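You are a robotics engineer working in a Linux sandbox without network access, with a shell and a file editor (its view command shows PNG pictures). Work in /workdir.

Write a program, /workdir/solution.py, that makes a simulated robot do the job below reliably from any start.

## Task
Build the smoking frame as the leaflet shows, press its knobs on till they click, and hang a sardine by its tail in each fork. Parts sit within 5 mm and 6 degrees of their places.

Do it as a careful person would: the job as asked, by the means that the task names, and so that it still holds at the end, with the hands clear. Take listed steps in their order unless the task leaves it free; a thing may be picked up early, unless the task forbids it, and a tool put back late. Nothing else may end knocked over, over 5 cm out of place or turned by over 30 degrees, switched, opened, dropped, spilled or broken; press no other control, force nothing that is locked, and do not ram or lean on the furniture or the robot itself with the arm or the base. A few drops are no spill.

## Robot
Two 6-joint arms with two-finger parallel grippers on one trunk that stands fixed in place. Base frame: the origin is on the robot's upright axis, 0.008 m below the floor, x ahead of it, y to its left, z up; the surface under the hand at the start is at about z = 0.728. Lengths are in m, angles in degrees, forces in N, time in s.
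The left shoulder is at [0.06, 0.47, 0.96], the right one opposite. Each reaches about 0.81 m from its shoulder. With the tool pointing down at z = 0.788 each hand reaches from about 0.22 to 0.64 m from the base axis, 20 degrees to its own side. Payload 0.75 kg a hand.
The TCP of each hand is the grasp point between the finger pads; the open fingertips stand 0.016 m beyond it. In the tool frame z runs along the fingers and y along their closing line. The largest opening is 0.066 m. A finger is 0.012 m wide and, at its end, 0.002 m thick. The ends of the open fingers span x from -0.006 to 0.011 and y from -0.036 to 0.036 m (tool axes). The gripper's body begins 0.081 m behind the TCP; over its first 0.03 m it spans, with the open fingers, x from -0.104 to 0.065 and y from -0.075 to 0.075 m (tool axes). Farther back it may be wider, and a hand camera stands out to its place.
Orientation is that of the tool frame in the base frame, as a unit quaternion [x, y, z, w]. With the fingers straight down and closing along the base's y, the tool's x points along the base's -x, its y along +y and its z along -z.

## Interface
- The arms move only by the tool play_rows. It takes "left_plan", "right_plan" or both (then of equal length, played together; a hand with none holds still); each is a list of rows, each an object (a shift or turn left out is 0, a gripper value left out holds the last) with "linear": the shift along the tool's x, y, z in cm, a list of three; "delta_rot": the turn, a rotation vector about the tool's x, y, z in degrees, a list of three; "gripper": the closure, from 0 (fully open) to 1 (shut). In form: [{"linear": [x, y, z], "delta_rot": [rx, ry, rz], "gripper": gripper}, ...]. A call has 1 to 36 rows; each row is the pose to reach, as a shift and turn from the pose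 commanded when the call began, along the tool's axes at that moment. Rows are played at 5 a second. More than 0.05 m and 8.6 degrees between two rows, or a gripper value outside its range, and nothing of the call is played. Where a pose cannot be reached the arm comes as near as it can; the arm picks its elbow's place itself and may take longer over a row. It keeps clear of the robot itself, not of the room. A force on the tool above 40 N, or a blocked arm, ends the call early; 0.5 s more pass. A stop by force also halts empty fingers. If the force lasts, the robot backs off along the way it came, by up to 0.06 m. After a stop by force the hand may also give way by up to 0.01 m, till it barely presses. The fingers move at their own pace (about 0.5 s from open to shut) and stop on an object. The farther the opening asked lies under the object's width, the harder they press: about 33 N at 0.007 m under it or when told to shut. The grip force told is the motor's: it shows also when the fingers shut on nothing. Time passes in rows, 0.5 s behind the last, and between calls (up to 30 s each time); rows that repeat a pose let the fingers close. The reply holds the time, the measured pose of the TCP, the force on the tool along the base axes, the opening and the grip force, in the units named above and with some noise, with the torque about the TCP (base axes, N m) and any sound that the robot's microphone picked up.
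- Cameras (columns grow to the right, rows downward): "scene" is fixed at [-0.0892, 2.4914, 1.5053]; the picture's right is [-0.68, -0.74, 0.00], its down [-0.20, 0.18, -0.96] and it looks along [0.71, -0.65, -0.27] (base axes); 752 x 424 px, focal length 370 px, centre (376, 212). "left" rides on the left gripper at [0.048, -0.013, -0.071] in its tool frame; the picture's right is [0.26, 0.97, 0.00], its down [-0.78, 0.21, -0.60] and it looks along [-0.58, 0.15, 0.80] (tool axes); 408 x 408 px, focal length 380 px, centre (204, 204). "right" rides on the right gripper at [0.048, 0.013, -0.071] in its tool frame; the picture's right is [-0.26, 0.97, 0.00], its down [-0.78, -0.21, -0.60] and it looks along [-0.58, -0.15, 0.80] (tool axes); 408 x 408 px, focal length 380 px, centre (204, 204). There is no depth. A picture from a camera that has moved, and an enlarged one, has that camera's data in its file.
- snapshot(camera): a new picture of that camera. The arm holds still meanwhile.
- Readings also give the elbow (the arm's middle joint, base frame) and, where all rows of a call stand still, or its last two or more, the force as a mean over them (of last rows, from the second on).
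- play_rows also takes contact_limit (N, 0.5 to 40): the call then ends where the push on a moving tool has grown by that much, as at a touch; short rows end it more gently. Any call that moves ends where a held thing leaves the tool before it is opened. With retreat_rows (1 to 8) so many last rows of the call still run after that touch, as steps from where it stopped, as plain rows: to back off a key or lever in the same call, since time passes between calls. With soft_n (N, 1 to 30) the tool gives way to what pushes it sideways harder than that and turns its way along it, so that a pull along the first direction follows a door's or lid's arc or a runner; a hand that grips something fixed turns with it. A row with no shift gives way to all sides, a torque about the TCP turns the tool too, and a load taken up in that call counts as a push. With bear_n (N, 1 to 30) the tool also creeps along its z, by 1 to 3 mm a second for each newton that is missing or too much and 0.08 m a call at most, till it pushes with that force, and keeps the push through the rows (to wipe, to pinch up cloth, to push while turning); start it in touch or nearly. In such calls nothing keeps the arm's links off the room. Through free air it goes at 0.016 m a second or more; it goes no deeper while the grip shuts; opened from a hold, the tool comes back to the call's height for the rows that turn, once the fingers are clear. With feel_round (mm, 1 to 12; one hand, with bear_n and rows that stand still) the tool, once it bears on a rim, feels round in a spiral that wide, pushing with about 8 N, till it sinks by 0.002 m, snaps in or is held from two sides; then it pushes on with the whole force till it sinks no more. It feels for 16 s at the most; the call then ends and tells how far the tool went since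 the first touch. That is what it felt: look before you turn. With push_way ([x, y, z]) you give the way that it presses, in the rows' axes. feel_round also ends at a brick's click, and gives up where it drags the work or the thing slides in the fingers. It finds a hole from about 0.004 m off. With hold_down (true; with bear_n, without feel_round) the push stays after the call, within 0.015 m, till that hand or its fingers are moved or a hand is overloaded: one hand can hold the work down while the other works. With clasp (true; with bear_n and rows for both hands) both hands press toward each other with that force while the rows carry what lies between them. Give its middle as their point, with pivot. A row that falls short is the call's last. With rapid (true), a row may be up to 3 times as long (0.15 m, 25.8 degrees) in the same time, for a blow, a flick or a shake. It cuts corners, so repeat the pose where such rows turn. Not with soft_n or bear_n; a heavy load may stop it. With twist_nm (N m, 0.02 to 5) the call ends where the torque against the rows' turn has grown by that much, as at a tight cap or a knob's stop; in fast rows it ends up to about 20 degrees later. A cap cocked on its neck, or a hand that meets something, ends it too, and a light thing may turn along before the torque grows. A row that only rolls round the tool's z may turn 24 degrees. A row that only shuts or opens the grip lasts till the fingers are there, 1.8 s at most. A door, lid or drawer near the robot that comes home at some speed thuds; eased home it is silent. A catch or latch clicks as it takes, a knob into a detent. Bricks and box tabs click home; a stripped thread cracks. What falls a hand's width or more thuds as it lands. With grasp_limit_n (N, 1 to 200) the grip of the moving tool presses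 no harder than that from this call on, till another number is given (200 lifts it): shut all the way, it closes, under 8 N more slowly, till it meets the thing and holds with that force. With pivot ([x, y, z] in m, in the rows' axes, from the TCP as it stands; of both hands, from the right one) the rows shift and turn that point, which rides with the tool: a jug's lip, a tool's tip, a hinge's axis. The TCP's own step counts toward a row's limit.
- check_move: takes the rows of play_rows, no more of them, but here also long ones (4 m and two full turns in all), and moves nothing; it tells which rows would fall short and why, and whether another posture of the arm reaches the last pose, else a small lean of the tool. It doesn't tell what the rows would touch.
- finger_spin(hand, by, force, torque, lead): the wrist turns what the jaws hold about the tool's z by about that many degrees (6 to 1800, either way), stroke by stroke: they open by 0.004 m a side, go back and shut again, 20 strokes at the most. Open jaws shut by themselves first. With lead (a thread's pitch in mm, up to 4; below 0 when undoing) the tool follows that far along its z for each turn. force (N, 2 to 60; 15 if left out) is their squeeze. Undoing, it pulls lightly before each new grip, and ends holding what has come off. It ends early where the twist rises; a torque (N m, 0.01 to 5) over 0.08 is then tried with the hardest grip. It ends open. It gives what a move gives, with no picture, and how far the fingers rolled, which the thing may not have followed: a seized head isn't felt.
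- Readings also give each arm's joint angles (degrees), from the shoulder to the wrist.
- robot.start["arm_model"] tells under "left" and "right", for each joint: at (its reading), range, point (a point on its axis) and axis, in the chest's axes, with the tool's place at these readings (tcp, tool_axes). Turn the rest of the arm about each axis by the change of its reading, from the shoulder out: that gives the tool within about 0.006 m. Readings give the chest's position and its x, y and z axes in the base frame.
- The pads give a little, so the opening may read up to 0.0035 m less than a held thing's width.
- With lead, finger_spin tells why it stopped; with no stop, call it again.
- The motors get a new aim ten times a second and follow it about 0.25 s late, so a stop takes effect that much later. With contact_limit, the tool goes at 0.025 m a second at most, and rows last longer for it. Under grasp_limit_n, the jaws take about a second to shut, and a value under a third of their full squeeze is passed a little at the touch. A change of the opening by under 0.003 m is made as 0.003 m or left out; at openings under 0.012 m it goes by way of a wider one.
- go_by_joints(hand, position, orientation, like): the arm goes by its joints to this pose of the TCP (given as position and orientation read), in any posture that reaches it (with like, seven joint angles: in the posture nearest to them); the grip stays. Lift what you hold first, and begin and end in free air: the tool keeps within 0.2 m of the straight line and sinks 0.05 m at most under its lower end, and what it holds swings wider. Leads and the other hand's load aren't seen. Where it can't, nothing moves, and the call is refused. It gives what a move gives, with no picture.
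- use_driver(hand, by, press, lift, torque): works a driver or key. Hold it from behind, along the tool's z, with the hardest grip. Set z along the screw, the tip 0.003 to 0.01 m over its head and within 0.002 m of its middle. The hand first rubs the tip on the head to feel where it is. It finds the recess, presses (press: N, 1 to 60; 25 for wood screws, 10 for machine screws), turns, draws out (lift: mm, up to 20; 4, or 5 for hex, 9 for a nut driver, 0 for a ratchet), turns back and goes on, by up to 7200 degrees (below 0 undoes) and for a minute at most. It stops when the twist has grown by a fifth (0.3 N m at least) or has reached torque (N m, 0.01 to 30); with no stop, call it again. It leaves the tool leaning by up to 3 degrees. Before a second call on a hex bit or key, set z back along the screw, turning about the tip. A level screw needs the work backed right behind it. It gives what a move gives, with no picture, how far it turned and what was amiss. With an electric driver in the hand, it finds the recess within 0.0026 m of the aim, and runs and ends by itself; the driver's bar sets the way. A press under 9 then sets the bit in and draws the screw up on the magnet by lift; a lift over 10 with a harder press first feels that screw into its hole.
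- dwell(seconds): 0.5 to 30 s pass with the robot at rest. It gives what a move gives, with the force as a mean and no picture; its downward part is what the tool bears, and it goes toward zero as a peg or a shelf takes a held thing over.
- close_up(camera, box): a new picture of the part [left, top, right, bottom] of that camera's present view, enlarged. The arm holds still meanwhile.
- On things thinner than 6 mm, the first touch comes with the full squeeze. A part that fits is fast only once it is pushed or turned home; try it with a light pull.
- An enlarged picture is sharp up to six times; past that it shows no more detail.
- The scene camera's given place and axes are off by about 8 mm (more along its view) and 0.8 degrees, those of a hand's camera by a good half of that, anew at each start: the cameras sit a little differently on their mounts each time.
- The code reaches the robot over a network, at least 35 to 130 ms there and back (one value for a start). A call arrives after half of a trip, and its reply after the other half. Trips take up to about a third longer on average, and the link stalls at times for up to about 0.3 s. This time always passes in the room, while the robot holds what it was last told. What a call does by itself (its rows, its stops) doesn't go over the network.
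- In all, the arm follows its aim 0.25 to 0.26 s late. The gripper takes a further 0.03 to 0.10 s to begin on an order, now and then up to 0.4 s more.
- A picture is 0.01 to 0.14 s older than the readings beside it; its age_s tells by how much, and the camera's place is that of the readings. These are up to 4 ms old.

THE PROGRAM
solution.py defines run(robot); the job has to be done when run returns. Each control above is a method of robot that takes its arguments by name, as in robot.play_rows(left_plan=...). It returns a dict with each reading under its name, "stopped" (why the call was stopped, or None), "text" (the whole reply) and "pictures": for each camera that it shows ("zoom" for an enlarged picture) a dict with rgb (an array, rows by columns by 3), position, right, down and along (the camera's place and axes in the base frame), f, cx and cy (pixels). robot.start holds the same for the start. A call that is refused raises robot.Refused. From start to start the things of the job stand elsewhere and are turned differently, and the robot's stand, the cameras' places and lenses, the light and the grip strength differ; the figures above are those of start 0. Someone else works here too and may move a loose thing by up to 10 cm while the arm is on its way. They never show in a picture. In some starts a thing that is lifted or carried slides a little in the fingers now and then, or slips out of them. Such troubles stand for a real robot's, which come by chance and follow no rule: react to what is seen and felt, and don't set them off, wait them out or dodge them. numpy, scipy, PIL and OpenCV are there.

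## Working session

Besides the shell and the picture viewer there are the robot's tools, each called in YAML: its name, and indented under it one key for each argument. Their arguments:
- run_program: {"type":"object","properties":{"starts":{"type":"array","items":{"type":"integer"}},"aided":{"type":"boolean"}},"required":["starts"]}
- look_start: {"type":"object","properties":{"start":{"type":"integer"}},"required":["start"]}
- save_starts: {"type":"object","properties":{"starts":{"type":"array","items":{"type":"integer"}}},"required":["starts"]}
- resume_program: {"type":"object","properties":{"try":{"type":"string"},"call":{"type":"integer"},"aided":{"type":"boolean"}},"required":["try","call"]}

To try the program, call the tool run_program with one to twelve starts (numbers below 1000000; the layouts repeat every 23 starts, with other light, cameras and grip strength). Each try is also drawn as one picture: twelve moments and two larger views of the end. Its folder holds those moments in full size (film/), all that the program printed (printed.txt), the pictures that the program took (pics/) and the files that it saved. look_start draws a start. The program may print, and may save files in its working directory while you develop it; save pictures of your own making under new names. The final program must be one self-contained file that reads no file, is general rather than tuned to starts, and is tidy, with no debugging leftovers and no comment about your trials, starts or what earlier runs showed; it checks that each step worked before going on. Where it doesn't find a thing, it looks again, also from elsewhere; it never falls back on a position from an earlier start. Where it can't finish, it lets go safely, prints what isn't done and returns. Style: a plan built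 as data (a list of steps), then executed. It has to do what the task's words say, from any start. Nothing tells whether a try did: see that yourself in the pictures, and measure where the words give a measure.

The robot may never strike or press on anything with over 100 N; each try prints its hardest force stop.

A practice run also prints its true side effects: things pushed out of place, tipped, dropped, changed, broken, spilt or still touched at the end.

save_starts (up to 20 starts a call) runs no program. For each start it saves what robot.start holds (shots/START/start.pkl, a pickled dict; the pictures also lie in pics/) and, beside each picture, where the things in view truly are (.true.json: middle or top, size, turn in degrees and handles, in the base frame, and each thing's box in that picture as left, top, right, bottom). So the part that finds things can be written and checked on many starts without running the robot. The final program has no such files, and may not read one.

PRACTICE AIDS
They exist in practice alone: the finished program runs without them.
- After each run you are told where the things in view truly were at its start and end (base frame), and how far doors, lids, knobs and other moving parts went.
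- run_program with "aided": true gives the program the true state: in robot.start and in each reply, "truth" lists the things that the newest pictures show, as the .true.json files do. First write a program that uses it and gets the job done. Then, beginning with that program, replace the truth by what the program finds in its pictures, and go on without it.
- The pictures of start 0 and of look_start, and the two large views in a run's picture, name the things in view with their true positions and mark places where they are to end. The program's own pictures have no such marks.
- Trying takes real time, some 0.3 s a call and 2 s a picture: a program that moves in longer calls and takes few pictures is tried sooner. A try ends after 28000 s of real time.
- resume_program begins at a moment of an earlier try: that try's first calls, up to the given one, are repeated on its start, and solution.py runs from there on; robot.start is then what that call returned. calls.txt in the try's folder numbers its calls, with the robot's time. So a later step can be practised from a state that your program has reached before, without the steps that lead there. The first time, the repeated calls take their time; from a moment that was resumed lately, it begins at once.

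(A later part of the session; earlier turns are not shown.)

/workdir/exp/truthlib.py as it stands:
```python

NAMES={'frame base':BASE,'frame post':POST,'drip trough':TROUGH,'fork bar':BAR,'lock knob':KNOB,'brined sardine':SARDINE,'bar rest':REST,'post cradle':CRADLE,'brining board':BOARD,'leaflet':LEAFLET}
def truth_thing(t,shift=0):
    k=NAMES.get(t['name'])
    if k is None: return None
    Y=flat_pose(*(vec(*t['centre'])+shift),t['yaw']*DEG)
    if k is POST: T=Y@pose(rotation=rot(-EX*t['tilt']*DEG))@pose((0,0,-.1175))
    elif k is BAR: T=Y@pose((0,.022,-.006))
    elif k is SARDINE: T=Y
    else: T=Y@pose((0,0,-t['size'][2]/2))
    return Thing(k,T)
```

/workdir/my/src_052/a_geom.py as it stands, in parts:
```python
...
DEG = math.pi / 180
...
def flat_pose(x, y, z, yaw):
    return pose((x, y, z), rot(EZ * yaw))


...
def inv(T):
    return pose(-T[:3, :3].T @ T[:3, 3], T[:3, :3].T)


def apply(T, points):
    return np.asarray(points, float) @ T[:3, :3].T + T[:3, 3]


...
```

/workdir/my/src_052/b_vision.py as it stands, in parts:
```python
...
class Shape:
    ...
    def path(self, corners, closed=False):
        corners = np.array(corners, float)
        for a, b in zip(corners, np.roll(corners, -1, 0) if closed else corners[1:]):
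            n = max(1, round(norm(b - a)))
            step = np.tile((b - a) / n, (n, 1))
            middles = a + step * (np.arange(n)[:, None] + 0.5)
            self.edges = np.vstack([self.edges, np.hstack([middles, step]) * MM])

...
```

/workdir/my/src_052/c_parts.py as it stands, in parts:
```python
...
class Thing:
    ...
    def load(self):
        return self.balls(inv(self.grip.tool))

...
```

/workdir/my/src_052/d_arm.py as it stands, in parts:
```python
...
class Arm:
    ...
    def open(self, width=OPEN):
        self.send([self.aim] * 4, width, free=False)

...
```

run_program:
  starts: [4010,4011,4012,4013,4014,4015,4016,4017,4018]
  aided: true

```text
start 4010: the program ran to its end; ended at 1692 s after 743 calls; force stops 0; side effects: none; picture: runs/059_start4010/film.png
truly, at the start (base frame, m): frame base middle [0.522, -0.005, 0.73], turned -88.0 degrees; frame post middle [0.289, 0.348, 0.729], turned 3.0 degrees; drip trough middle [0.392, 0.12, 0.723], turned -85.0 degrees; drip trough middle [0.381, -0.161, 0.723], turned -104.0 degrees; fork bar middle [0.276, 0.009, 0.731], turned -92.0 degrees; brined sardine middle [0.44, 0.396, 0.73], turned 86.0 degrees; brined sardine middle [0.495, 0.336, 0.73], turned 82.0 degrees; brined sardine middle [0.582, 0.353, 0.73], turned 78.0 degrees; brined sardine middle [0.44, -0.377, 0.73], turned -93.0 degrees; brined sardine middle [0.506, -0.384, 0.73], turned -98.0 degrees; brined sardine middle [0.571, -0.391, 0.73], turned -95.0 degrees; lock knob middle [0.352, 0.3, 0.727], turned -108.0 degrees; lock knob middle [0.367, -0.342, 0.727], turned -121.0 degrees; post cradle middle [0.289, 0.336, 0.72], turned -87.0 degrees; brining board middle [0.495, 0.334,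 0.716], turned -96.0 degrees; brining board middle [0.506, -0.382, 0.716], turned -96.0 degrees
truly, at the end (base frame, m): frame base middle [0.487, -0.004, 0.73], turned -98.0 degrees; frame post middle [0.544, 0.18, 0.837], turned 171.0 degrees; drip trough middle [0.489, 0.084, 0.731], turned -98.0 degrees; drip trough middle [0.467, -0.086, 0.731], turned -98.0 degrees; fork bar middle [0.493, -0.005, 0.934], turned -98.0 degrees; brined sardine middle [0.517, 0.08, 0.866], turned 165.0 degrees; brined sardine middle [0.505, 0.023, 0.866], turned 160.0 degrees; brined sardine middle [0.525, 0.137, 0.865], turned 157.0 degrees; brined sardine middle [0.484, -0.15, 0.866], turned 164.0 degrees; brined sardine middle [0.495, -0.034, 0.866], turned 158.0 degrees; brined sardine middle [0.489, -0.092, 0.866], turned 161.0 degrees

start 4011: the program ran to its end; ended at 2040 s after 910 calls; force stops 0; side effects: none; picture: runs/059_start4011/film.png
truly, at the start (base frame, m): frame base middle [0.627, -0.083, 0.73], turned -88.0 degrees; frame post middle [0.399, 0.301, 0.73], turned -13.0 degrees; drip trough middle [0.508, 0.024, 0.724], turned -99.0 degrees; drip trough middle [0.448, -0.165, 0.724], turned -99.0 degrees; fork bar middle [0.374, -0.058, 0.731], turned -96.0 degrees; brined sardine middle [0.577, 0.291, 0.731], turned 87.0 degrees; brined sardine middle [0.643, 0.284, 0.731], turned 82.0 degrees; brined sardine middle [0.708, 0.277, 0.731], turned 85.0 degrees; brined sardine middle [0.538, -0.431, 0.731], turned -93.0 degrees; brined sardine middle [0.604, -0.438, 0.731], turned -98.0 degrees; brined sardine middle [0.715, -0.519, 0.726], turned -140.0 degrees; lock knob middle [0.493, 0.166, 0.727], turned -59.0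 degrees; lock knob middle [0.451, -0.393, 0.727], turned -70.0 degrees; brining board middle [0.604, -0.436, 0.717], turned -96.0 degrees; post cradle middle [0.322, -0.399, 0.721], turned -86.0 degrees; bar rest middle [0.394, -0.06, 0.719], turned -96.0 degrees
truly, at the end (base frame, m): frame base middle [0.582, -0.08, 0.73], turned -101.0 degrees; frame post middle [0.65, 0.1, 0.837], turned 129.0 degrees; drip trough middle [0.588, 0.007, 0.732], turned -101.0 degrees; frame post middle [0.574, -0.272, 0.837], turned -20.0 degrees; drip trough middle [0.555, -0.162, 0.732], turned -101.0 degrees; fork bar middle [0.589, -0.082, 0.935], turned -101.0 degrees; brined sardine middle [0.628, 0.058, 0.866], turned -5.0 degrees; brined sardine middle [0.616, 0.001, 0.866], turned -2.0 degrees; brined sardine middle [0.601, -0.055, 0.867], turned 53.0 degrees; brined sardine middle [0.571, -0.226, 0.866], turned -24.0 degrees; brined sardine middle [0.582, -0.169, 0.866], turned -21.0 degrees; brined sardine middle [0.593, -0.112, 0.866], turned 10.0 degrees

start 4012: the program ran to its end; ended at 1815 s after 793 calls; force stops 0; side effects: none; picture: runs/059_start4012/film.png
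truly, at the start (base frame, m): frame base middle [0.562, -0.064, 0.739], turned -87.0 degrees; frame post middle [0.303, 0.278, 0.739], turned 6.0 degrees; drip trough middle [0.44, 0.019, 0.733], turned -93.0 degrees; drip trough middle [0.441, -0.196, 0.733], turned 78.0 degrees; fork bar middle [0.339, -0.063, 0.74], turned -89.0 degrees; brined sardine middle [0.498, 0.284, 0.74], turned 91.0 degrees; brined sardine middle [0.564, 0.281, 0.74], turned 86.0 degrees; brined sardine middle [0.63, 0.279, 0.74], turned 89.0 degrees; brined sardine middle [0.56, -0.449, 0.74], turned -71.0 degrees; brined sardine middle [0.623, -0.43, 0.74], turned -76.0 degrees; brined sardine middle [0.738, -0.359, 0.734], turned -144.0 degrees; lock knob middle [0.427, 0.192, 0.736], turned -37.0 degrees; bar rest middle [0.359, -0.063, 0.728], turned -89.0 degrees; post cradle middle [0.304, 0.266, 0.73], turned -84.0 degrees; post cradle middle [0.326, -0.42, 0.73], turned -89.0 degrees; brining board middle [0.623, -0.429, 0.726], turned -74.0 degrees
truly, at the end (base frame, m): frame base middle [0.562, -0.064, 0.739], turned -87.0 degrees; frame post middle [0.582, 0.127, 0.846], turned 163.0 degrees; drip trough middle [0.546, 0.02, 0.741], turned -87.0 degrees; drip trough middle [0.556, -0.152, 0.741], turned 93.0 degrees; fork bar middle [0.568, -0.064, 0.944], turned -87.0 degrees; brined sardine middle [0.57, 0.081, 0.875], turned 164.0 degrees; brined sardine middle [0.572, -0.035, 0.876], turned -166.0 degrees; brined sardine middle [0.573, 0.023, 0.875], turned 167.0 degrees; brined sardine middle [0.586, -0.208, 0.875], turned -148.0 degrees; brined sardine middle [0.582, -0.15, 0.875], turned -164.0 degrees; brined sardine middle [0.574, -0.093, 0.876], turned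 -162.0 degrees; lock knob middle [0.58, 0.127, 0.963], turned 30.0 degrees; lock knob middle [0.6, -0.252, 0.963], turned -48.0 degrees

start 4013: the program ran to its end; ended at 1958 s after 823 calls; force stops 0; side effects: none; picture: runs/059_start4013/film.png
truly, at the start (base frame, m): frame base middle [0.458, 0.032, 0.739], turned -89.0 degrees; frame post middle [0.2, 0.362, 0.738], turned 8.0 degrees; drip trough middle [0.336, 0.095, 0.733], turned -87.0 degrees; drip trough middle [0.624, -0.043, 0.733], turned 84.0 degrees; fork bar middle [0.235, 0.011, 0.74], turned -89.0 degrees; brined sardine middle [0.344, 0.402, 0.74], turned 84.0 degrees; brined sardine middle [0.409, 0.392, 0.74], turned 79.0 degrees; brined sardine middle [0.474, 0.433, 0.74], turned 78.0 degrees; brined sardine middle [0.46, -0.381, 0.74], turned -67.0 degrees; brined sardine middle [0.522, -0.359, 0.74], turned -72.0 degrees; brined sardine middle [0.644, -0.297, 0.733], turned -133.0 degrees; lock knob middle [0.297, 0.205, 0.736], turned 90.0 degrees; lock knob middle [0.356, -0.078, 0.736], turned -128.0 degrees; bar rest middle [0.255, 0.011, 0.728], turned -89.0 degrees; brining board middle [0.409, 0.39, 0.726], turned -99.0 degrees; post cradle middle [0.259, -0.335, 0.73], turned -114.0 degrees
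truly, at the end (base frame, m): frame base middle [0.458, 0.032, 0.739], turned -89.0 degrees; frame post middle [0.486, 0.222, 0.846], turned 95.0 degrees; drip trough middle [0.448, -0.053, 0.741], turned -89.0 degrees; drip trough middle [0.445, 0.118, 0.741], turned 91.0 degrees; fork bar middle [0.465, 0.032, 0.944], turned -89.0 degrees; brined sardine middle [0.475, 0.061, 0.875], turned -11.0 degrees; brined sardine middle [0.474, 0.119, 0.875], turned -11.0 degrees; brined sardine middle [0.473, 0.177, 0.875], turned 6.0 degrees; brined sardine middle [0.473, 0.003, 0.875], turned -7.0 degrees; brined sardine middle [0.477, -0.113, 0.875], turned 15.0 degrees; brined sardine middle [0.476, -0.055, 0.875], turned 1.0 degrees; lock knob middle [0.485, 0.222, 0.963], turned 34.0 degrees

start 4014: the program ran to its end; ended at 1750 s after 785 calls; force stops 0; side effects: none; picture: runs/059_start4014/film.png
truly, at the start (base frame, m): frame base middle [0.543, -0.019, 0.731], turned -96.0 degrees; frame post middle [0.336, 0.375, 0.73], turned -1.0 degrees; drip trough middle [0.406, 0.123, 0.724], turned -91.0 degrees; frame post middle [0.249, -0.354, 0.73], turned 172.0 degrees; drip trough middle [0.399, -0.146, 0.724], turned -105.0 degrees; fork bar middle [0.307, 0.001, 0.732], turned -94.0 degrees; brined sardine middle [0.505, 0.346, 0.731], turned 83.0 degrees; brined sardine middle [0.57, 0.335, 0.731], turned 78.0 degrees; brined sardine middle [0.635, 0.323, 0.731], turned 81.0 degrees; brined sardine middle [0.385, -0.426, 0.731], turned 96.0 degrees; brined sardine middle [0.476, -0.376, 0.731], turned -100.0 degrees; brined sardine middle [0.679, -0.391, 0.721], turned -133.0 degrees; lock knob middle [0.396, 0.314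, 0.728], turned -135.0 degrees; lock knob middle [0.336, -0.263, 0.728], turned -72.0 degrees; bar rest middle [0.327, 0.0, 0.719], turned -94.0 degrees; post cradle middle [0.25, -0.342, 0.721], turned -98.0 degrees
truly, at the end (base frame, m): frame base middle [0.488, -0.026, 0.731], turned -80.0 degrees; frame post middle [0.484, 0.166, 0.838], turned 176.0 degrees; drip trough middle [0.464, 0.056, 0.732], turned -80.0 degrees; drip trough middle [0.494, -0.112, 0.732], turned -80.0 degrees; fork bar middle [0.495, -0.025, 0.936], turned -80.0 degrees; brined sardine middle [0.479, 0.12, 0.867], turned 19.0 degrees; brined sardine middle [0.495, 0.005, 0.867], turned 14.0 degrees; brined sardine middle [0.506, -0.052, 0.867], turned 28.0 degrees; brined sardine middle [0.521, -0.108, 0.867], turned -1.0 degrees; lock knob middle [0.483, 0.166, 0.954], turned -80.0 degrees

start 4015: the program ran to its end; ended at 1855 s after 790 calls; force stops 0; side effects: none; picture: runs/059_start4015/film.png
truly, at the start (base frame, m): frame base middle [0.508, -0.006, 0.733], turned -97.0 degrees; frame post middle [0.303, 0.389, 0.732], turned -9.0 degrees; drip trough middle [0.379, 0.165, 0.726], turned -92.0 degrees; frame post middle [0.33, -0.403, 0.732], turned -177.0 degrees; drip trough middle [0.391, -0.078, 0.726], turned -92.0 degrees; fork bar middle [0.268, 0.031, 0.734], turned -96.0 degrees; brined sardine middle [0.442, 0.361, 0.733], turned 87.0 degrees; brined sardine middle [0.507, 0.354, 0.733], turned 82.0 degrees; brined sardine middle [0.623, 0.391, 0.726], turned -102.0 degrees; brined sardine middle [0.439, -0.335, 0.733], turned -93.0 degrees; brined sardine middle [0.505, -0.342, 0.733], turned -98.0 degrees; brined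 sardine middle [0.641, -0.349, 0.726], turned -151.0 degrees; lock knob middle [0.366, 0.321, 0.73], turned -136.0 degrees; lock knob middle [0.357, -0.246, 0.73], turned 103.0 degrees; brining board middle [0.505, -0.341, 0.719], turned -96.0 degrees; post cradle middle [0.328, -0.391, 0.723], turned -87.0 degrees
truly, at the end (base frame, m): frame base middle [0.468, 0.017, 0.733], turned -85.0 degrees; frame post middle [0.481, 0.209, 0.84], turned 165.0 degrees; drip trough middle [0.451, 0.1, 0.734], turned -85.0 degrees; drip trough middle [0.466, -0.07, 0.734], turned -85.0 degrees; fork bar middle [0.474, 0.018, 0.938], turned -85.0 degrees; brined sardine middle [0.472, 0.164, 0.869], turned -87.0 degrees; brined sardine middle [0.482, 0.048, 0.869], turned -19.0 degrees; brined sardine middle [0.472, 0.105, 0.869], turned 121.0 degrees; brined sardine middle [0.485, -0.01, 0.869], turned -1.0 degrees; brined sardine middle [0.493, -0.068, 0.869], turned -31.0 degrees; brined sardine middle [0.499, -0.125, 0.869], turned -10.0 degrees; lock knob middle [0.479, 0.209, 0.956], turned -137.0 degrees

start 4016: the program ran to its end; ended at 1900 s after 818 calls; force stops 0; side effects: none; picture: runs/059_start4016/film.png
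truly, at the start (base frame, m): frame base middle [0.496, -0.012, 0.733], turned -92.0 degrees; frame post middle [0.283, 0.361, 0.733], turned -3.0 degrees; drip trough middle [0.377, 0.093, 0.727], turned -99.0 degrees; frame post middle [0.278, -0.398, 0.733], turned -172.0 degrees; drip trough middle [0.363, -0.132, 0.727], turned -86.0 degrees; fork bar middle [0.269, 0.002, 0.734], turned -93.0 degrees; brined sardine middle [0.441, 0.36, 0.734], turned 95.0 degrees; brined sardine middle [0.507, 0.363, 0.734], turned 90.0 degrees; brined sardine middle [0.573, 0.366, 0.734], turned 93.0 degrees; brined sardine middle [0.414, -0.405, 0.734], turned 95.0 degrees; brined sardine middle [0.5, -0.369, 0.734], turned -97.0 degrees; brined sardine middle [0.627, -0.416, 0.729], turned 39.0 degrees; lock knob middle [0.354, 0.351, 0.73], turned -135.0 degrees; lock knob middle [0.354, -0.263, 0.73], turned 74.0 degrees; bar rest middle [0.29, 0.001, 0.722], turned -93.0 degrees; post cradle middle [0.281, 0.349, 0.724], turned -93.0 degrees
truly, at the end (base frame, m): frame base middle [0.468, -0.036, 0.733], turned -85.0 degrees; frame post middle [0.481, 0.156, 0.84], turned -173.0 degrees; drip trough middle [0.452, 0.048, 0.735], turned -85.0 degrees; frame post middle [0.516, -0.223, 0.84], turned 5.0 degrees; drip trough middle [0.468, -0.121, 0.735], turned -85.0 degrees; fork bar middle [0.474, -0.036, 0.938], turned -85.0 degrees; brined sardine middle [0.474, 0.051, 0.869], turned 18.0 degrees; brined sardine middle [0.474, -0.007, 0.87], turned 12.0 degrees; brined sardine middle [0.468, 0.109, 0.869], turned 3.0 degrees; brined sardine middle [0.49, -0.122, 0.869], turned 9.0 degrees; brined sardine middle [0.481, -0.065, 0.869], turned 1.0 degrees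; brined sardine middle [0.497, -0.18, 0.869], turned 12.0 degrees; lock knob middle [0.514, -0.223, 0.957], turned 141.0 degrees

start 4017: the program ran to its end; ended at 2053 s after 879 calls; force stops 0; side effects: none; picture: runs/059_start4017/film.png
truly, at the start (base frame, m): frame base middle [0.535, -0.064, 0.743], turned -83.0 degrees; frame post middle [0.287, 0.284, 0.742], turned 6.0 degrees; drip trough middle [0.415, 0.023, 0.736], turned -87.0 degrees; frame post middle [0.327, -0.449, 0.742], turned -171.0 degrees; drip trough middle [0.415, -0.179, 0.736], turned -95.0 degrees; fork bar middle [0.315, -0.069, 0.744], turned -87.0 degrees; brined sardine middle [0.407, 0.288, 0.743], turned 94.0 degrees; brined sardine middle [0.494, 0.289, 0.743], turned 88.0 degrees; brined sardine middle [0.606, 0.301, 0.735], turned 91.0 degrees; brined sardine middle [0.47, -0.409, 0.743], turned -84.0 degrees; brined sardine middle [0.536, -0.406, 0.743], turned -89.0 degrees; brined sardine middle [0.75, -0.363, 0.733], turned 116.0 degrees; lock knob middle [0.352, 0.191, 0.74], turned -95.0 degrees; lock knob middle [0.384, -0.323, 0.74], turned -119.0 degrees; bar rest middle [0.335, -0.068, 0.731], turned -87.0 degrees; post cradle middle [0.288, 0.272, 0.733], turned -84.0 degrees
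truly, at the end (base frame, m): frame base middle [0.489, -0.056, 0.743], turned -96.0 degrees; drip trough middle [0.488, 0.029, 0.744], turned -96.0 degrees; frame post middle [0.499, -0.248, 0.85], turned -14.0 degrees; drip trough middle [0.471, -0.141, 0.744], turned -96.0 degrees; fork bar middle [0.496, -0.057, 0.948], turned -96.0 degrees; brined sardine middle [0.516, 0.028, 0.879], turned 7.0 degrees; brined sardine middle [0.521, 0.086, 0.879], turned -13.0 degrees; brined sardine middle [0.509, -0.029, 0.879], turned -11.0 degrees; brined sardine middle [0.491, -0.202, 0.879], turned 2.0 degrees; brined sardine middle [0.503, -0.087, 0.879], turned -9.0 degrees; brined sardine middle [0.493, -0.144, 0.879], turned 8.0 degrees; lock knob middle [0.538, 0.13, 0.966], turned -31.0 degrees; lock knob middle [0.497, -0.248, 0.966], turned -59.0 degrees

start 4018: the program ran to its end; ended at 2000 s after 853 calls; force stops 0; side effects: none; picture: runs/059_start4018/film.png
truly, at the start (base frame, m): frame base middle [0.49, 0.032, 0.735], turned -85.0 degrees; frame post middle [0.224, 0.332, 0.734], turned 7.0 degrees; drip trough middle [0.352, 0.095, 0.728], turned -72.0 degrees; frame post middle [0.306, -0.387, 0.734], turned -179.0 degrees; drip trough middle [0.383, -0.097, 0.728], turned -79.0 degrees; fork bar middle [0.264, 0.001, 0.736], turned -84.0 degrees; brined sardine middle [0.379, 0.36, 0.735], turned 100.0 degrees; brined sardine middle [0.444, 0.369, 0.735], turned 95.0 degrees; brined sardine middle [0.523, 0.404, 0.735], turned 115.0 degrees; brined sardine middle [0.538, -0.337, 0.735], turned -78.0 degrees; brined sardine middle [0.603, -0.327, 0.735], turned -83.0 degrees; brined sardine middle [0.717,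 -0.353, 0.733], turned 79.0 degrees; lock knob middle [0.307, 0.278, 0.732], turned 68.0 degrees; lock knob middle [0.353, -0.251, 0.732], turned -102.0 degrees; brining board middle [0.444, 0.367, 0.721], turned -83.0 degrees; leaflet middle [0.714, 0.242, 0.849], turned -80.0 degrees
truly, at the end (base frame, m): frame base middle [0.49, 0.032, 0.735], turned -85.0 degrees; frame post middle [0.505, 0.224, 0.842], turned 106.0 degrees; drip trough middle [0.472, 0.116, 0.736], turned -85.0 degrees; frame post middle [0.536, -0.155, 0.842], turned 45.0 degrees; drip trough middle [0.486, -0.055, 0.736], turned -85.0 degrees; fork bar middle [0.497, 0.033, 0.939], turned -85.0 degrees; brined sardine middle [0.502, 0.062, 0.871], turned -38.0 degrees; brined sardine middle [0.493, 0.178, 0.871], turned 6.0 degrees; brined sardine middle [0.498, 0.12, 0.871], turned 158.0 degrees; brined sardine middle [0.503, 0.004, 0.871], turned -12.0 degrees; brined sardine middle [0.517, -0.112, 0.871], turned 22.0 degrees; brined sardine middle [0.507, -0.054, 0.871], turned -3.0 degrees; lock knob middle [0.504, 0.224, 0.958], turned 1.0 degrees; lock knob middle [0.534, -0.155, 0.958], turned -177.0 degrees
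```

```bash
cd /workdir && cat > exp/q.sh <<'E'
#!/bin/bash
# troubles only
cd /workdir; for f in runs/$1_start*/out.txt; do echo "== ${f:5:-8} $(grep END $f)"; grep -v "^ \| try \|^END\|^\[" $f | sed 's/ mm along the frame//' | cut -c1-150 | uniq -c; done
E
chmod +x exp/q.sh; exp/q.sh 059; exp/q.sh 053; cat > exp/end.py <<'E'
"""the last true places of all parts in the base's frame"""
import sys; sys.path.insert(0,'/workdir')
from off import *
for d in sorted(glob.glob(f'/workdir/runs/{sys.argv[1]}_start*')):
    log=pickle.load(open(d+'/log.pkl','rb'));B=None;last={}
    for e in log:
        T=((e['reply'] or {}).get('truth') or [])
        for t in T:
            if t['name']=='frame base': B=flat_pose(*t['centre'],t['yaw']*DEG)
        for t in T:
            if B is not None and t['name'] in('frame post','drip trough','fork bar','lock knob','brined sardine'):
                p=apply(inv(B),t['centre'])*1000;z={'post':107,'ough':2,' bar':205,'knob':224,'dine':136}[t['name'][-4:]]
                if abs(p[2]-z)<5 and abs(p[1])<45 and abs(p[0])<200: last[t['name'][-4:],round(p[0]/29)]=(p[1],p[2]-z,t['tilt'])
    print(d[14:],len(last),' '.join(f'{k[0][-1]}{v[0]:.0f},{v[1]:.0f},{v[2]}' for k,v in sorted(last.items())))
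E
python exp/end.py 059 2>&1 | tail
```

```text
== 059_start4010 END 743 cpu 293
== 059_start4011 END 910 cpu 339
== 059_start4012 END 793 cpu 282
== 059_start4013 END 823 cpu 330
      1 the post at -190: it lies elsewhere
      1 the fork bar at +0: it has shifted in the hand
      1 the fork bar at +0: the fork bar is not to be seen where it was expected
== 059_start4014 END 785 cpu 287
== 059_start4015 END 790 cpu 319
== 059_start4016 END 818 cpu 329
      1 the fork bar at +0: the post is not to be seen where it was expected
== 059_start4017 END 879 cpu 393
== 059_start4018 END 853 cpu 348
== 053_start4001 END 1076 cpu 391
== 053_start4002 END 789 cpu 271
      1 the knob at +190: the knob is not in the right hand
== 053_start4003 END 867 cpu 301
== 053_start4004 END 889 cpu 332
== 053_start4005 END 838 cpu 304
== 053_start4006 END 895 cpu 341
== 053_start4007 END 833 cpu 327
== 053_start4008 END 807 cpu 285
== 053_start4009 END 971 cpu 339
059_start4010 15 r6,-1,1 e18,-1,91 e18,0,91 e14,0,91 e12,0,91 e14,0,91 e17,0,91 b30,-1,1 b33,-1,0 b33,-0,1 b29,-1,1 h-10,-1,0 h-8,-1,0 t31,-0,1 t30,-0,1
059_start4011 14 r7,0,1 e19,0,90 e18,0,89 e14,1,90 e17,0,90 e17,0,90 e17,0,90 b30,-0,1 b28,-0,1 h-11,0,0 h-11,0,0 t32,-0,1 t34,-0,1 t29,-0,1
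059_start4012 14 r6,-0,2 e16,0,90 e16,0,90 e12,1,91 e10,1,91 e15,0,91 e16,0,90 b28,-0,1 b31,1,1 b28,-0,1 h-12,0,0 h-11,0,0 t30,-0,1 t30,-0,1
059_start4013 14 r7,-0,1 e18,-0,89 e18,-0,89 e18,-0,90 e14,-0,89 e16,-0,89 e16,-0,89 b30,-0,1 b31,-0,0 b28,-0,1 h-11,0,0 h-11,0,0 t31,-0,1 t30,-0,1
059_start4014 16 r7,0,1 e16,0,90 e16,0,90 e12,0,90 e13,0,90 e18,0,90 e17,0,90 b28,-1,1 b32,-1,1 b32,-0,1 b30,-1,1 h-9,-1,0 h-9,-1,0 t29,-0,1 t31,-0,1 t31,-0,1
059_start4015 14 r6,-0,1 e17,0,90 e12,0,90 e17,0,90 e15,0,90 e17,0,90 e19,0,90 b28,-1,1 b32,-0,1 b30,-1,1 h-10,-1,0 h-10,-1,0 t30,-0,1 t32,-0,1
059_start4016 15 r6,-0,2 e13,0,90 e14,0,90 e9,1,89 e10,0,89 e14,0,89 e16,0,89 b28,-0,1 b32,1,1 b32,1,0 b30,-0,1 h-9,0,0 h-7,0,0 t30,-0,1 t32,-0,1
059_start4017 14 r7,-0,1 e17,0,89 e18,0,89 e17,0,89 e17,0,89 e13,0,90 e17,0,89 b29,-1,1 b32,-1,0 b28,-1,1 h-10,-1,0 h-9,-1,0 t31,-0,1 t30,-0,1
059_start4018 14 r7,-1,2 e16,0,90 e16,0,90 e15,0,90 e11,0,90 e9,0,91 e14,0,89 b31,-1,1 b32,-1,0 b28,-1,1 h-11,-1,0 h-12,-1,0 t32,-0,1 t30,-0,1
```

```bash
cd /workdir && ls && wc -l src/*.py && cat build.sh && grep -n "DEBUG" src/*.py | head -50 && grep -n "print(" src/*.py
```

```text
__pycache__
build.sh
dev.py
ed.py
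exp
mont.py
my
off.py
pics
runs
shots
solution.py
src
start0
t1.py
t10.py
t11.py
t12.py
t2.py
t3.py
t4.py
t5.py
t6.py
t7.py
t8.py
t9.py
tab.py
   198 src/a_geom.py
   372 src/b_vision.py
   322 src/c_parts.py
   381 src/d_arm.py
   184 src/e_room.py
   340 src/f_survey.py
   229 src/g_eyes.py
   274 src/h_steps.py
   364 src/i_plan.py
   415 src/j_work.py
  3079 total
#!/bin/bash
cd /workdir; cat src/[a-y]_*.py exp/truthlib.py exp/dbg.py $1 exp/harness.py > solution.py; python3 -m py_compile solution.py
src/d_arm.py:323:            print('   press', force, (miss / np.repeat((MM, DEG), 3)).round(1), self.force)  # DEBUG
src/d_arm.py:349:            print('   haul', ((T - self.tool)[:3, 3] / MM).round(1), (strain * self.STIFFNESS).round(2), self.force, self.width)  # DEBUG
src/f_survey.py:239:        self.misses = [np.sqrt(np.mean(term(x[self.unknowns(arm)]) ** 2)) for arm, term in terms]  # DEBUG
src/g_eyes.py:155:        print('     inspected', round(score, 2), seen.middle, ((seen.pose - thing.pose)[:3, 3] / MM).round(1), np.arcsin(seen.pose[2, :2]) / DEG)  # DEBUG
src/g_eyes.py:174:            if score > 0.35: print('   ', kind.name, round(score, 2), round(inside, 2), thing.middle)  # DEBUG
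src/h_steps.py:80:        print('  end off', round(norm(apply(now, tip) - apply(T, tip)) / MM, 1), turn.round(1))  # DEBUG
src/j_work.py:50:        print('  slide', arm.side, choice.thing.kind.name, round(choice.cost, 1), (grip.tool[:3, 3] / MM).round(), np.arcsin(grip.tool[2, :2]) / DEG, (choice.pick.postures[1] / DEG).round(), 'call', self.eyes.robot.n)  # DEBUG
src/j_work.py:62:        print('  slid', parts[0].pose[:3, 3], yaw_of(parts[0].pose) / DEG)  # DEBUG
src/j_work.py:74:        print('  slide PUSH', arm.side, thing.kind.name, round(choice.cost, 1), (choice.grip.tool[:3, 3] / MM).round(), (choice.pick.postures[1] / DEG).round(), 'call', self.eyes.robot.n)  # DEBUG
src/j_work.py:114:            print('  slide RAKE', arm.side, thing.kind.name, round(choice.cost, 1), [T[:3, 3].round(3) for T in choice.put.way], 'call', self.eyes.robot.n)  # DEBUG
src/j_work.py:209:            print('   lag', round(lag / MM, 1), ((goal - arm.tool)[:3, 3] / MM).round(1), arm.force)  # DEBUG
src/j_work.py:232:            print('  hover off', round(distance / MM, 1), round(angle / DEG, 1))  # DEBUG
src/j_work.py:281:        print('  sits', miss.round(1))  # DEBUG
src/j_work.py:314:        print('  put', step.x, arm.side, option and (round(option.cost, 1), (option.postures[-2] / DEG).round()), 'call', self.eyes.robot.n)  # DEBUG
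src/j_work.py:335:        print('  press', arm.side, round(choice.cost, 1), (choice.pick.postures[1] / DEG).round())  # DEBUG
src/j_work.py:381:            print(step, 'try', step.tries, 'call', self.eyes.robot.n)  # DEBUG
src/d_arm.py:323:            print('   press', force, (miss / np.repeat((MM, DEG), 3)).round(1), self.force)  # DEBUG
src/d_arm.py:349:            print('   haul', ((T - self.tool)[:3, 3] / MM).round(1), (strain * self.STIFFNESS).round(2), self.force, self.width)  # DEBUG
src/f_survey.py:314:        print(np.round(self.misses, 1), base[:3, 3], yaw_of(base) / DEG)
src/g_eyes.py:155:        print('     inspected', round(score, 2), seen.middle, ((seen.pose - thing.pose)[:3, 3] / MM).round(1), np.arcsin(seen.pose[2, :2]) / DEG)  # DEBUG
src/g_eyes.py:174:            if score > 0.35: print('   ', kind.name, round(score, 2), round(inside, 2), thing.middle)  # DEBUG
src/h_steps.py:80:        print('  end off', round(norm(apply(now, tip) - apply(T, tip)) / MM, 1), turn.round(1))  # DEBUG
src/j_work.py:50:        print('  slide', arm.side, choice.thing.kind.name, round(choice.cost, 1), (grip.tool[:3, 3] / MM).round(), np.arcsin(grip.tool[2, :2]) / DEG, (choice.pick.postures[1] / DEG).round(), 'call', self.eyes.robot.n)  # DEBUG
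src/j_work.py:62:        print('  slid', parts[0].pose[:3, 3], yaw_of(parts[0].pose) / DEG)  # DEBUG
src/j_work.py:74:        print('  slide PUSH', arm.side, thing.kind.name, round(choice.cost, 1), (choice.grip.tool[:3, 3] / MM).round(), (choice.pick.postures[1] / DEG).round(), 'call', self.eyes.robot.n)  # DEBUG
src/j_work.py:114:            print('  slide RAKE', arm.side, thing.kind.name, round(choice.cost, 1), [T[:3, 3].round(3) for T in choice.put.way], 'call', self.eyes.robot.n)  # DEBUG
src/j_work.py:209:            print('   lag', round(lag / MM, 1), ((goal - arm.tool)[:3, 3] / MM).round(1), arm.force)  # DEBUG
src/j_work.py:232:            print('  hover off', round(distance / MM, 1), round(angle / DEG, 1))  # DEBUG
src/j_work.py:281:        print('  sits', miss.round(1))  # DEBUG
src/j_work.py:314:        print('  put', step.x, arm.side, option and (round(option.cost, 1), (option.postures[-2] / DEG).round()), 'call', self.eyes.robot.n)  # DEBUG
src/j_work.py:335:        print('  press', arm.side, round(choice.cost, 1), (choice.pick.postures[1] / DEG).round())  # DEBUG
src/j_work.py:381:            print(step, 'try', step.tries, 'call', self.eyes.robot.n)  # DEBUG
src/j_work.py:386:                print(f"{step}: {trouble}")
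src/j_work.py:393:                print("A knob has come loose")
src/j_work.py:412:        print(f"Giving up: {trouble}")
src/j_work.py:415:        print(f"Not done: {step}")
```

run_program:
  starts: [4019,4020,4021,4022,4023,4024]
  aided: true

```text
start 4019: the program ran to its end; ended at 2061 s after 907 calls; force stops 0; side effects: none; picture: runs/060_start4019/film.png
truly, at the start (base frame, m): frame base middle [0.565, 0.024, 0.729], turned -79.0 degrees; frame post middle [0.302, 0.391, 0.729], turned -5.0 degrees; drip trough middle [0.421, 0.153, 0.723], turned -87.0 degrees; frame post middle [0.332, -0.331, 0.729], turned 174.0 degrees; drip trough middle [0.424, -0.069, 0.723], turned -93.0 degrees; fork bar middle [0.327, 0.028, 0.731], turned -89.0 degrees; brined sardine middle [0.442, 0.474, 0.721], turned 91.0 degrees; brined sardine middle [0.558, 0.469, 0.73], turned -96.0 degrees; brined sardine middle [0.646, 0.44, 0.73], turned -89.0 degrees; brined sardine middle [0.499, -0.327, 0.73], turned -88.0 degrees; brined sardine middle [0.565, -0.328, 0.73], turned -93.0 degrees; brined sardine middle [0.707, -0.376, 0.725], turned -27.0 degrees; lock knob middle [0.428, 0.344, 0.726], turned -71.0 degrees; lock knob middle [0.424, -0.246, 0.726], turned 179.0 degrees; bar rest middle [0.347, 0.028, 0.718], turned -89.0 degrees; post cradle middle [0.333, -0.319, 0.72], turned -96.0 degrees
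truly, at the end (base frame, m): frame base middle [0.498, -0.004, 0.729], turned -99.0 degrees; frame post middle [0.559, 0.178, 0.837], turned 171.0 degrees; drip trough middle [0.502, 0.083, 0.731], turned -99.0 degrees; drip trough middle [0.476, -0.086, 0.731], turned -99.0 degrees; fork bar middle [0.505, -0.005, 0.934], turned -99.0 degrees; brined sardine middle [0.539, 0.136, 0.865], turned 0.0 degrees; brined sardine middle [0.529, 0.079, 0.865], turned -18.0 degrees; brined sardine middle [0.507, -0.035, 0.866], turned 18.0 degrees; brined sardine middle [0.501, -0.092, 0.865], turned -16.0 degrees; brined sardine middle [0.517, 0.022, 0.866], turned -15.0 degrees; lock knob middle [0.557, 0.179, 0.953], turned -26.0 degrees

start 4020: the program ran to its end; ended at 2408 s after 1019 calls; force stops 0; side effects: none; picture: runs/060_start4020/film.png
truly, at the start (base frame, m): frame base middle [0.605, -0.063, 0.738], turned -179.0 degrees; frame post middle [0.226, 0.369, 0.738], turned -11.0 degrees; drip trough middle [0.368, 0.125, 0.732], turned -97.0 degrees; frame post middle [0.255, -0.376, 0.738], turned -175.0 degrees; drip trough middle [0.34, -0.121, 0.732], turned -92.0 degrees; fork bar middle [0.229, -0.017, 0.739], turned -85.0 degrees; brined sardine middle [0.327, 0.403, 0.739], turned -91.0 degrees; brined sardine middle [0.395, 0.415, 0.739], turned 94.0 degrees; brined sardine middle [0.506, 0.401, 0.732], turned 101.0 degrees; brined sardine middle [0.436, -0.437, 0.739], turned -78.0 degrees; brined sardine middle [0.471, -0.34, 0.739], turned -78.0 degrees; brined sardine middle [0.606, -0.378, 0.731], turned 129.0 degrees; lock knob middle [0.281, 0.218, 0.735], turned -108.0 degrees; lock knob middle [0.31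, -0.277, 0.735], turned -104.0 degrees; bar rest middle [0.249, -0.015, 0.727], turned -85.0 degrees; brining board middle [0.401, 0.345, 0.725], turned -85.0 degrees
truly, at the end (base frame, m): frame base middle [0.499, -0.098, 0.738], turned -149.0 degrees; frame post middle [0.352, -0.221, 0.845], turned 97.0 degrees; drip trough middle [0.566, -0.045, 0.74], turned 31.0 degrees; frame post middle [0.678, -0.027, 0.845], turned 60.0 degrees; drip trough middle [0.421, -0.134, 0.74], turned -149.0 degrees; fork bar middle [0.503, -0.104, 0.943], turned -149.0 degrees; brined sardine middle [0.533, -0.098, 0.874], turned -74.0 degrees; brined sardine middle [0.581, -0.066, 0.874], turned -101.0 degrees; brined sardine middle [0.633, -0.039, 0.874], turned -95.0 degrees; brined sardine middle [0.433, -0.157, 0.874], turned -90.0 degrees; brined sardine middle [0.483, -0.128, 0.874], turned -37.0 degrees; brined sardine middle [0.383, -0.187, 0.874], turned -44.0 degrees; lock knob middle [0.677, -0.026, 0.962], turned 99.0 degrees; lock knob middle [0.351, -0.22, 0.962], turned 84.0 degrees

start 4021: the program ran to its end; ended at 2202 s after 995 calls; force stops 0; side effects: none; picture: runs/060_start4021/film.png
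truly, at the start (base frame, m): frame base middle [0.576, 0.139, 0.742], turned -91.0 degrees; frame post middle [0.346, 0.477, 0.742], turned 6.0 degrees; drip trough middle [0.453, 0.26, 0.736], turned -91.0 degrees; frame post middle [0.366, -0.205, 0.742], turned 175.0 degrees; drip trough middle [0.458, 0.008, 0.736], turned -87.0 degrees; fork bar middle [0.365, 0.138, 0.744], turned -90.0 degrees; brined sardine middle [0.499, 0.505, 0.743], turned 89.0 degrees; brined sardine middle [0.565, 0.5, 0.743], turned 84.0 degrees; brined sardine middle [0.68, 0.433, 0.733], turned -95.0 degrees; brined sardine middle [0.525, -0.294, 0.743], turned -130.0 degrees; brined sardine middle [0.643, -0.235, 0.743], turned -103.0 degrees; brined sardine middle [0.733, -0.237, 0.743], turned -124.0 degrees; lock knob middle [0.421, 0.411, 0.739], turned 118.0 degrees; clamp strip middle [0.498, -0.671, 0.74], turned 0.0 degrees; strip rest middle [0.498, -0.752, 0.73], turned -90.0 degrees; bar rest middle [0.385, 0.138, 0.731], turned -90.0 degrees
truly, at the end (base frame, m): frame base middle [0.576, 0.139, 0.742], turned -91.0 degrees; frame post middle [0.611, 0.328, 0.85], turned 179.0 degrees; drip trough middle [0.568, 0.224, 0.744], turned -91.0 degrees; frame post middle [0.602, -0.052, 0.85], turned 18.0 degrees; drip trough middle [0.563, 0.054, 0.744], turned -91.0 degrees; fork bar middle [0.582, 0.139, 0.947], turned -91.0 degrees; brined sardine middle [0.595, 0.226, 0.878], turned -18.0 degrees; brined sardine middle [0.597, 0.284, 0.878], turned 100.0 degrees; brined sardine middle [0.588, 0.168, 0.879], turned 44.0 degrees; brined sardine middle [0.589, -0.006, 0.878], turned -3.0 degrees; brined sardine middle [0.59, 0.11, 0.879], turned -38.0 degrees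; brined sardine middle [0.588, 0.052, 0.879], turned 8.0 degrees; lock knob middle [0.6, -0.051, 0.966], turned -94.0 degrees

start 4022: the program ran to its end; ended at 1864 s after 850 calls; force stops 0; side effects: none; picture: runs/060_start4022/film.png
truly, at the start (base frame, m): frame base middle [0.624, 0.275, 0.746], turned -101.0 degrees; frame post middle [0.403, 0.644, 0.745], turned -12.0 degrees; drip trough middle [0.489, 0.38, 0.74], turned -93.0 degrees; frame post middle [0.354, -0.05, 0.745], turned -172.0 degrees; drip trough middle [0.477, 0.197, 0.74], turned -106.0 degrees; fork bar middle [0.388, 0.298, 0.747], turned -96.0 degrees; brined sardine middle [0.542, 0.692, 0.747], turned 76.0 degrees; brined sardine middle [0.606, 0.673, 0.747], turned 71.0 degrees; brined sardine middle [0.74, 0.72, 0.737], turned 77.0 degrees; brined sardine middle [0.455, -0.088, 0.747], turned -97.0 degrees; brined sardine middle [0.52, -0.1, 0.747], turned -102.0 degrees; brined sardine middle [0.778, -0.03, 0.737], turned 54.0 degrees; lock knob middle [0.473, 0.526, 0.743], turned 42.0 degrees; lock knob middle [0.459, 0.063, 0.743], turned -158.0 degrees; post cradle middle [0.352, -0.038, 0.737], turned -82.0 degrees; bar rest middle [0.409, 0.296, 0.735], turned -96.0 degrees
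truly, at the end (base frame, m): frame base middle [0.624, 0.275, 0.746], turned -101.0 degrees; frame post middle [0.619, 0.082, 0.853], turned 150.0 degrees; drip trough middle [0.597, 0.192, 0.748], turned 79.0 degrees; frame post middle [0.689, 0.456, 0.853], turned -33.0 degrees; drip trough middle [0.63, 0.361, 0.748], turned -101.0 degrees; fork bar middle [0.63, 0.273, 0.951], turned -100.0 degrees; brined sardine middle [0.655, 0.357, 0.882], turned -10.0 degrees; brined sardine middle [0.665, 0.414, 0.882], turned -11.0 degrees; brined sardine middle [0.607, 0.13, 0.882], turned -15.0 degrees; brined sardine middle [0.645, 0.3, 0.882], turned -12.0 degrees; brined sardine middle [0.612, 0.188, 0.883], turned -8.0 degrees; brined sardine middle [0.778, -0.03, 0.737], turned 54.0 degrees; lock knob middle [0.687, 0.456, 0.97], turned -6.0 degrees; lock knob middle [0.618, 0.082, 0.97], turned -51.0 degrees

start 4023: the program ran to its end; ended at 2132 s after 917 calls; force stops 0; side effects: none; picture: runs/060_start4023/film.png
truly, at the start (base frame, m): frame base middle [0.56, -0.065, 0.734], turned 81.0 degrees; frame post middle [0.346, 0.303, 0.734], turned -1.0 degrees; drip trough middle [0.436, 0.082, 0.728], turned -93.0 degrees; frame post middle [0.237, -0.385, 0.734], turned 174.0 degrees; drip trough middle [0.408, -0.129, 0.728], turned -88.0 degrees; fork bar middle [0.304, -0.046, 0.735], turned -97.0 degrees; brined sardine middle [0.495, 0.31, 0.735], turned 82.0 degrees; brined sardine middle [0.56, 0.297, 0.735], turned 77.0 degrees; brined sardine middle [0.624, 0.284, 0.735], turned 80.0 degrees; brined sardine middle [0.441, -0.381, 0.735], turned -106.0 degrees; brined sardine middle [0.524, -0.433, 0.735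], turned -109.0 degrees; brined sardine middle [0.684, -0.452, 0.728], turned -14.0 degrees; lock knob middle [0.409, 0.275, 0.731], turned -110.0 degrees; lock knob middle [0.311, -0.309, 0.731], turned 169.0 degrees; bar rest middle [0.325, -0.049, 0.723], turned -97.0 degrees; post cradle middle [0.345, 0.291, 0.725], turned -91.0 degrees
truly, at the end (base frame, m): frame base middle [0.537, -0.059, 0.734], turned 88.0 degrees; frame post middle [0.513, 0.132, 0.841], turned 161.0 degrees; drip trough middle [0.549, 0.028, 0.736], turned -92.0 degrees; frame post middle [0.5, -0.248, 0.841], turned 80.0 degrees; drip trough middle [0.544, -0.146, 0.736], turned -92.0 degrees; fork bar middle [0.53, -0.059, 0.939], turned 88.0 degrees; brined sardine middle [0.525, 0.086, 0.87], turned 178.0 degrees; brined sardine middle [0.523, 0.028, 0.87], turned 163.0 degrees; brined sardine middle [0.524, -0.03, 0.87], turned -38.0 degrees; brined sardine middle [0.522, -0.146, 0.871], turned -21.0 degrees; brined sardine middle [0.519, -0.087, 0.87], turned -157.0 degrees; brined sardine middle [0.515, -0.203, 0.87], turned -179.0 degrees; lock knob middle [0.514, 0.132, 0.958], turned -171.0 degrees; lock knob middle [0.501, -0.248, 0.958], turned 42.0 degrees

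start 4024: the program ran to its end; ended at 2695 s after 1174 calls; force stops 0; side effects: none; picture: runs/060_start4024/film.png
truly, at the start (base frame, m): frame base middle [0.675, -0.181, 0.735], turned -19.0 degrees; frame post middle [0.334, 0.34, 0.735], turned -11.0 degrees; drip trough middle [0.461, 0.08, 0.729], turned -175.0 degrees; frame post middle [0.267, -0.428, 0.735], turned 172.0 degrees; drip trough middle [0.405, -0.17, 0.729], turned -102.0 degrees; fork bar middle [0.308, -0.038, 0.737], turned -96.0 degrees; brined sardine middle [0.509, 0.311, 0.736], turned -87.0 degrees; brined sardine middle [0.569, 0.261, 0.736], turned 85.0 degrees; brined sardine middle [0.635, 0.257, 0.736], turned 88.0 degrees; brined sardine middle [0.403, -0.417, 0.736], turned -96.0 degrees; brined sardine middle [0.468, -0.427, 0.736], turned -101.0 degrees; brined sardine middle [0.638, -0.43, 0.726], turned 87.0 degrees; lock knob middle [0.401, 0.268, 0.732], turned -68.0 degrees; lock knob middle [0.343, -0.306, 0.732], turned -92.0 degrees; brining board middle [0.468, -0.426, 0.722], turned -99.0 degrees; post cradle middle [0.268, -0.415, 0.726], turned -98.0 degrees
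truly, at the end (base frame, m): frame base middle [0.473, -0.03, 0.735], turned -66.0 degrees; frame post middle [0.424, 0.156, 0.842], turned 125.0 degrees; drip trough middle [0.427, 0.046, 0.737], turned 114.0 degrees; frame post middle [0.577, -0.191, 0.842], turned 24.0 degrees; drip trough middle [0.5, -0.112, 0.737], turned -66.0 degrees; fork bar middle [0.478, -0.027, 0.94], turned -66.0 degrees; brined sardine middle [0.43, 0.11, 0.871], turned -7.0 degrees; brined sardine middle [0.45, 0.055, 0.872], turned 32.0 degrees; brined sardine middle [0.474, 0.003, 0.871], turned 35.0 degrees; brined sardine middle [0.5, -0.049, 0.871], turned 23.0 degrees; brined sardine middle [0.523, -0.102, 0.871], turned 21.0 degrees; lock knob middle [0.423, 0.156, 0.959], turned -90.0 degrees
```

```bash
cd /workdir && exp/q.sh 060 2>&1 | tail -40; python3 exp/end.py 060 2>&1 | tail -30; tail -20 runs/060_start4022/printed.txt
```

```text
== 060_start4019 END 907 cpu 322
== 060_start4020 END 1019 cpu 367
== 060_start4021 END 995 cpu 360
== 060_start4022 END 850 cpu 303
      1 the knob at -190: stopped in row 10 (left hand): the held thing left the tool; the commanded pose is now the measured one
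     14 the sardine at +29: no hand can bring it
      1 Giving up: the sardine at +29 keeps failing
      1 Not done: the sardine at +29
      1 Not done: the return of the boards
      1 Not done: the last look at the sardines
== 060_start4023 END 917 cpu 370
== 060_start4024 END 1174 cpu 402
060_start4019 16 r7,0,1 e19,0,90 e18,0,90 e15,1,90 e14,1,90 e17,0,90 e17,0,90 b30,-0,1 b33,1,0 b33,-0,1 b28,-0,1 h-10,0,0 h-9,0,0 t32,1,1 t31,1,1 t29,1,1
060_start4020 15 r7,-0,1 e18,0,90 e15,0,90 e18,0,90 e17,0,90 e17,0,90 e17,0,90 b30,-0,1 b33,-0,1 b32,-0,0 b28,-0,1 h-11,0,0 h-9,0,0 t31,-0,1 t30,-0,1
060_start4021 13 r6,-0,1 e18,0,90 e17,0,90 e11,1,90 e15,1,90 e14,1,90 e16,0,90 b30,-0,1 b27,-0,1 h-9,0,0 h-12,0,0 t32,1,1 t29,1,1
060_start4022 13 r6,-0,2 e14,0,89 e15,0,89 e16,0,89 e5,1,90 e11,0,89 b27,-0,1 b32,-0,1 b31,-0,1 h-11,0,0 h-11,0,0 t29,-0,1 t32,-0,1
060_start4023 14 r7,-0,1 e17,0,91 e12,1,90 e17,0,90 e14,0,90 e17,0,90 e17,0,90 b29,-0,1 b33,1,0 b30,-0,1 h-10,0,0 h-9,0,0 t30,-0,1 t31,-0,1
060_start4024 16 r6,-0,1 e18,0,90 e14,1,90 e14,0,90 e17,0,90 e16,0,90 e15,0,90 b30,-0,1 b33,-0,1 b31,-0,0 b27,-0,1 h-11,0,0 h-9,0,0 t31,-0,1 t30,-0,1 t30,-0,1
```

```bash
cd /workdir && grep -n -v "^ *\(lag\|inspected\|press\|haul\)" runs/060_start4022/printed.txt | cut -c1-220 | tail -120
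```

```text
(no output)
```

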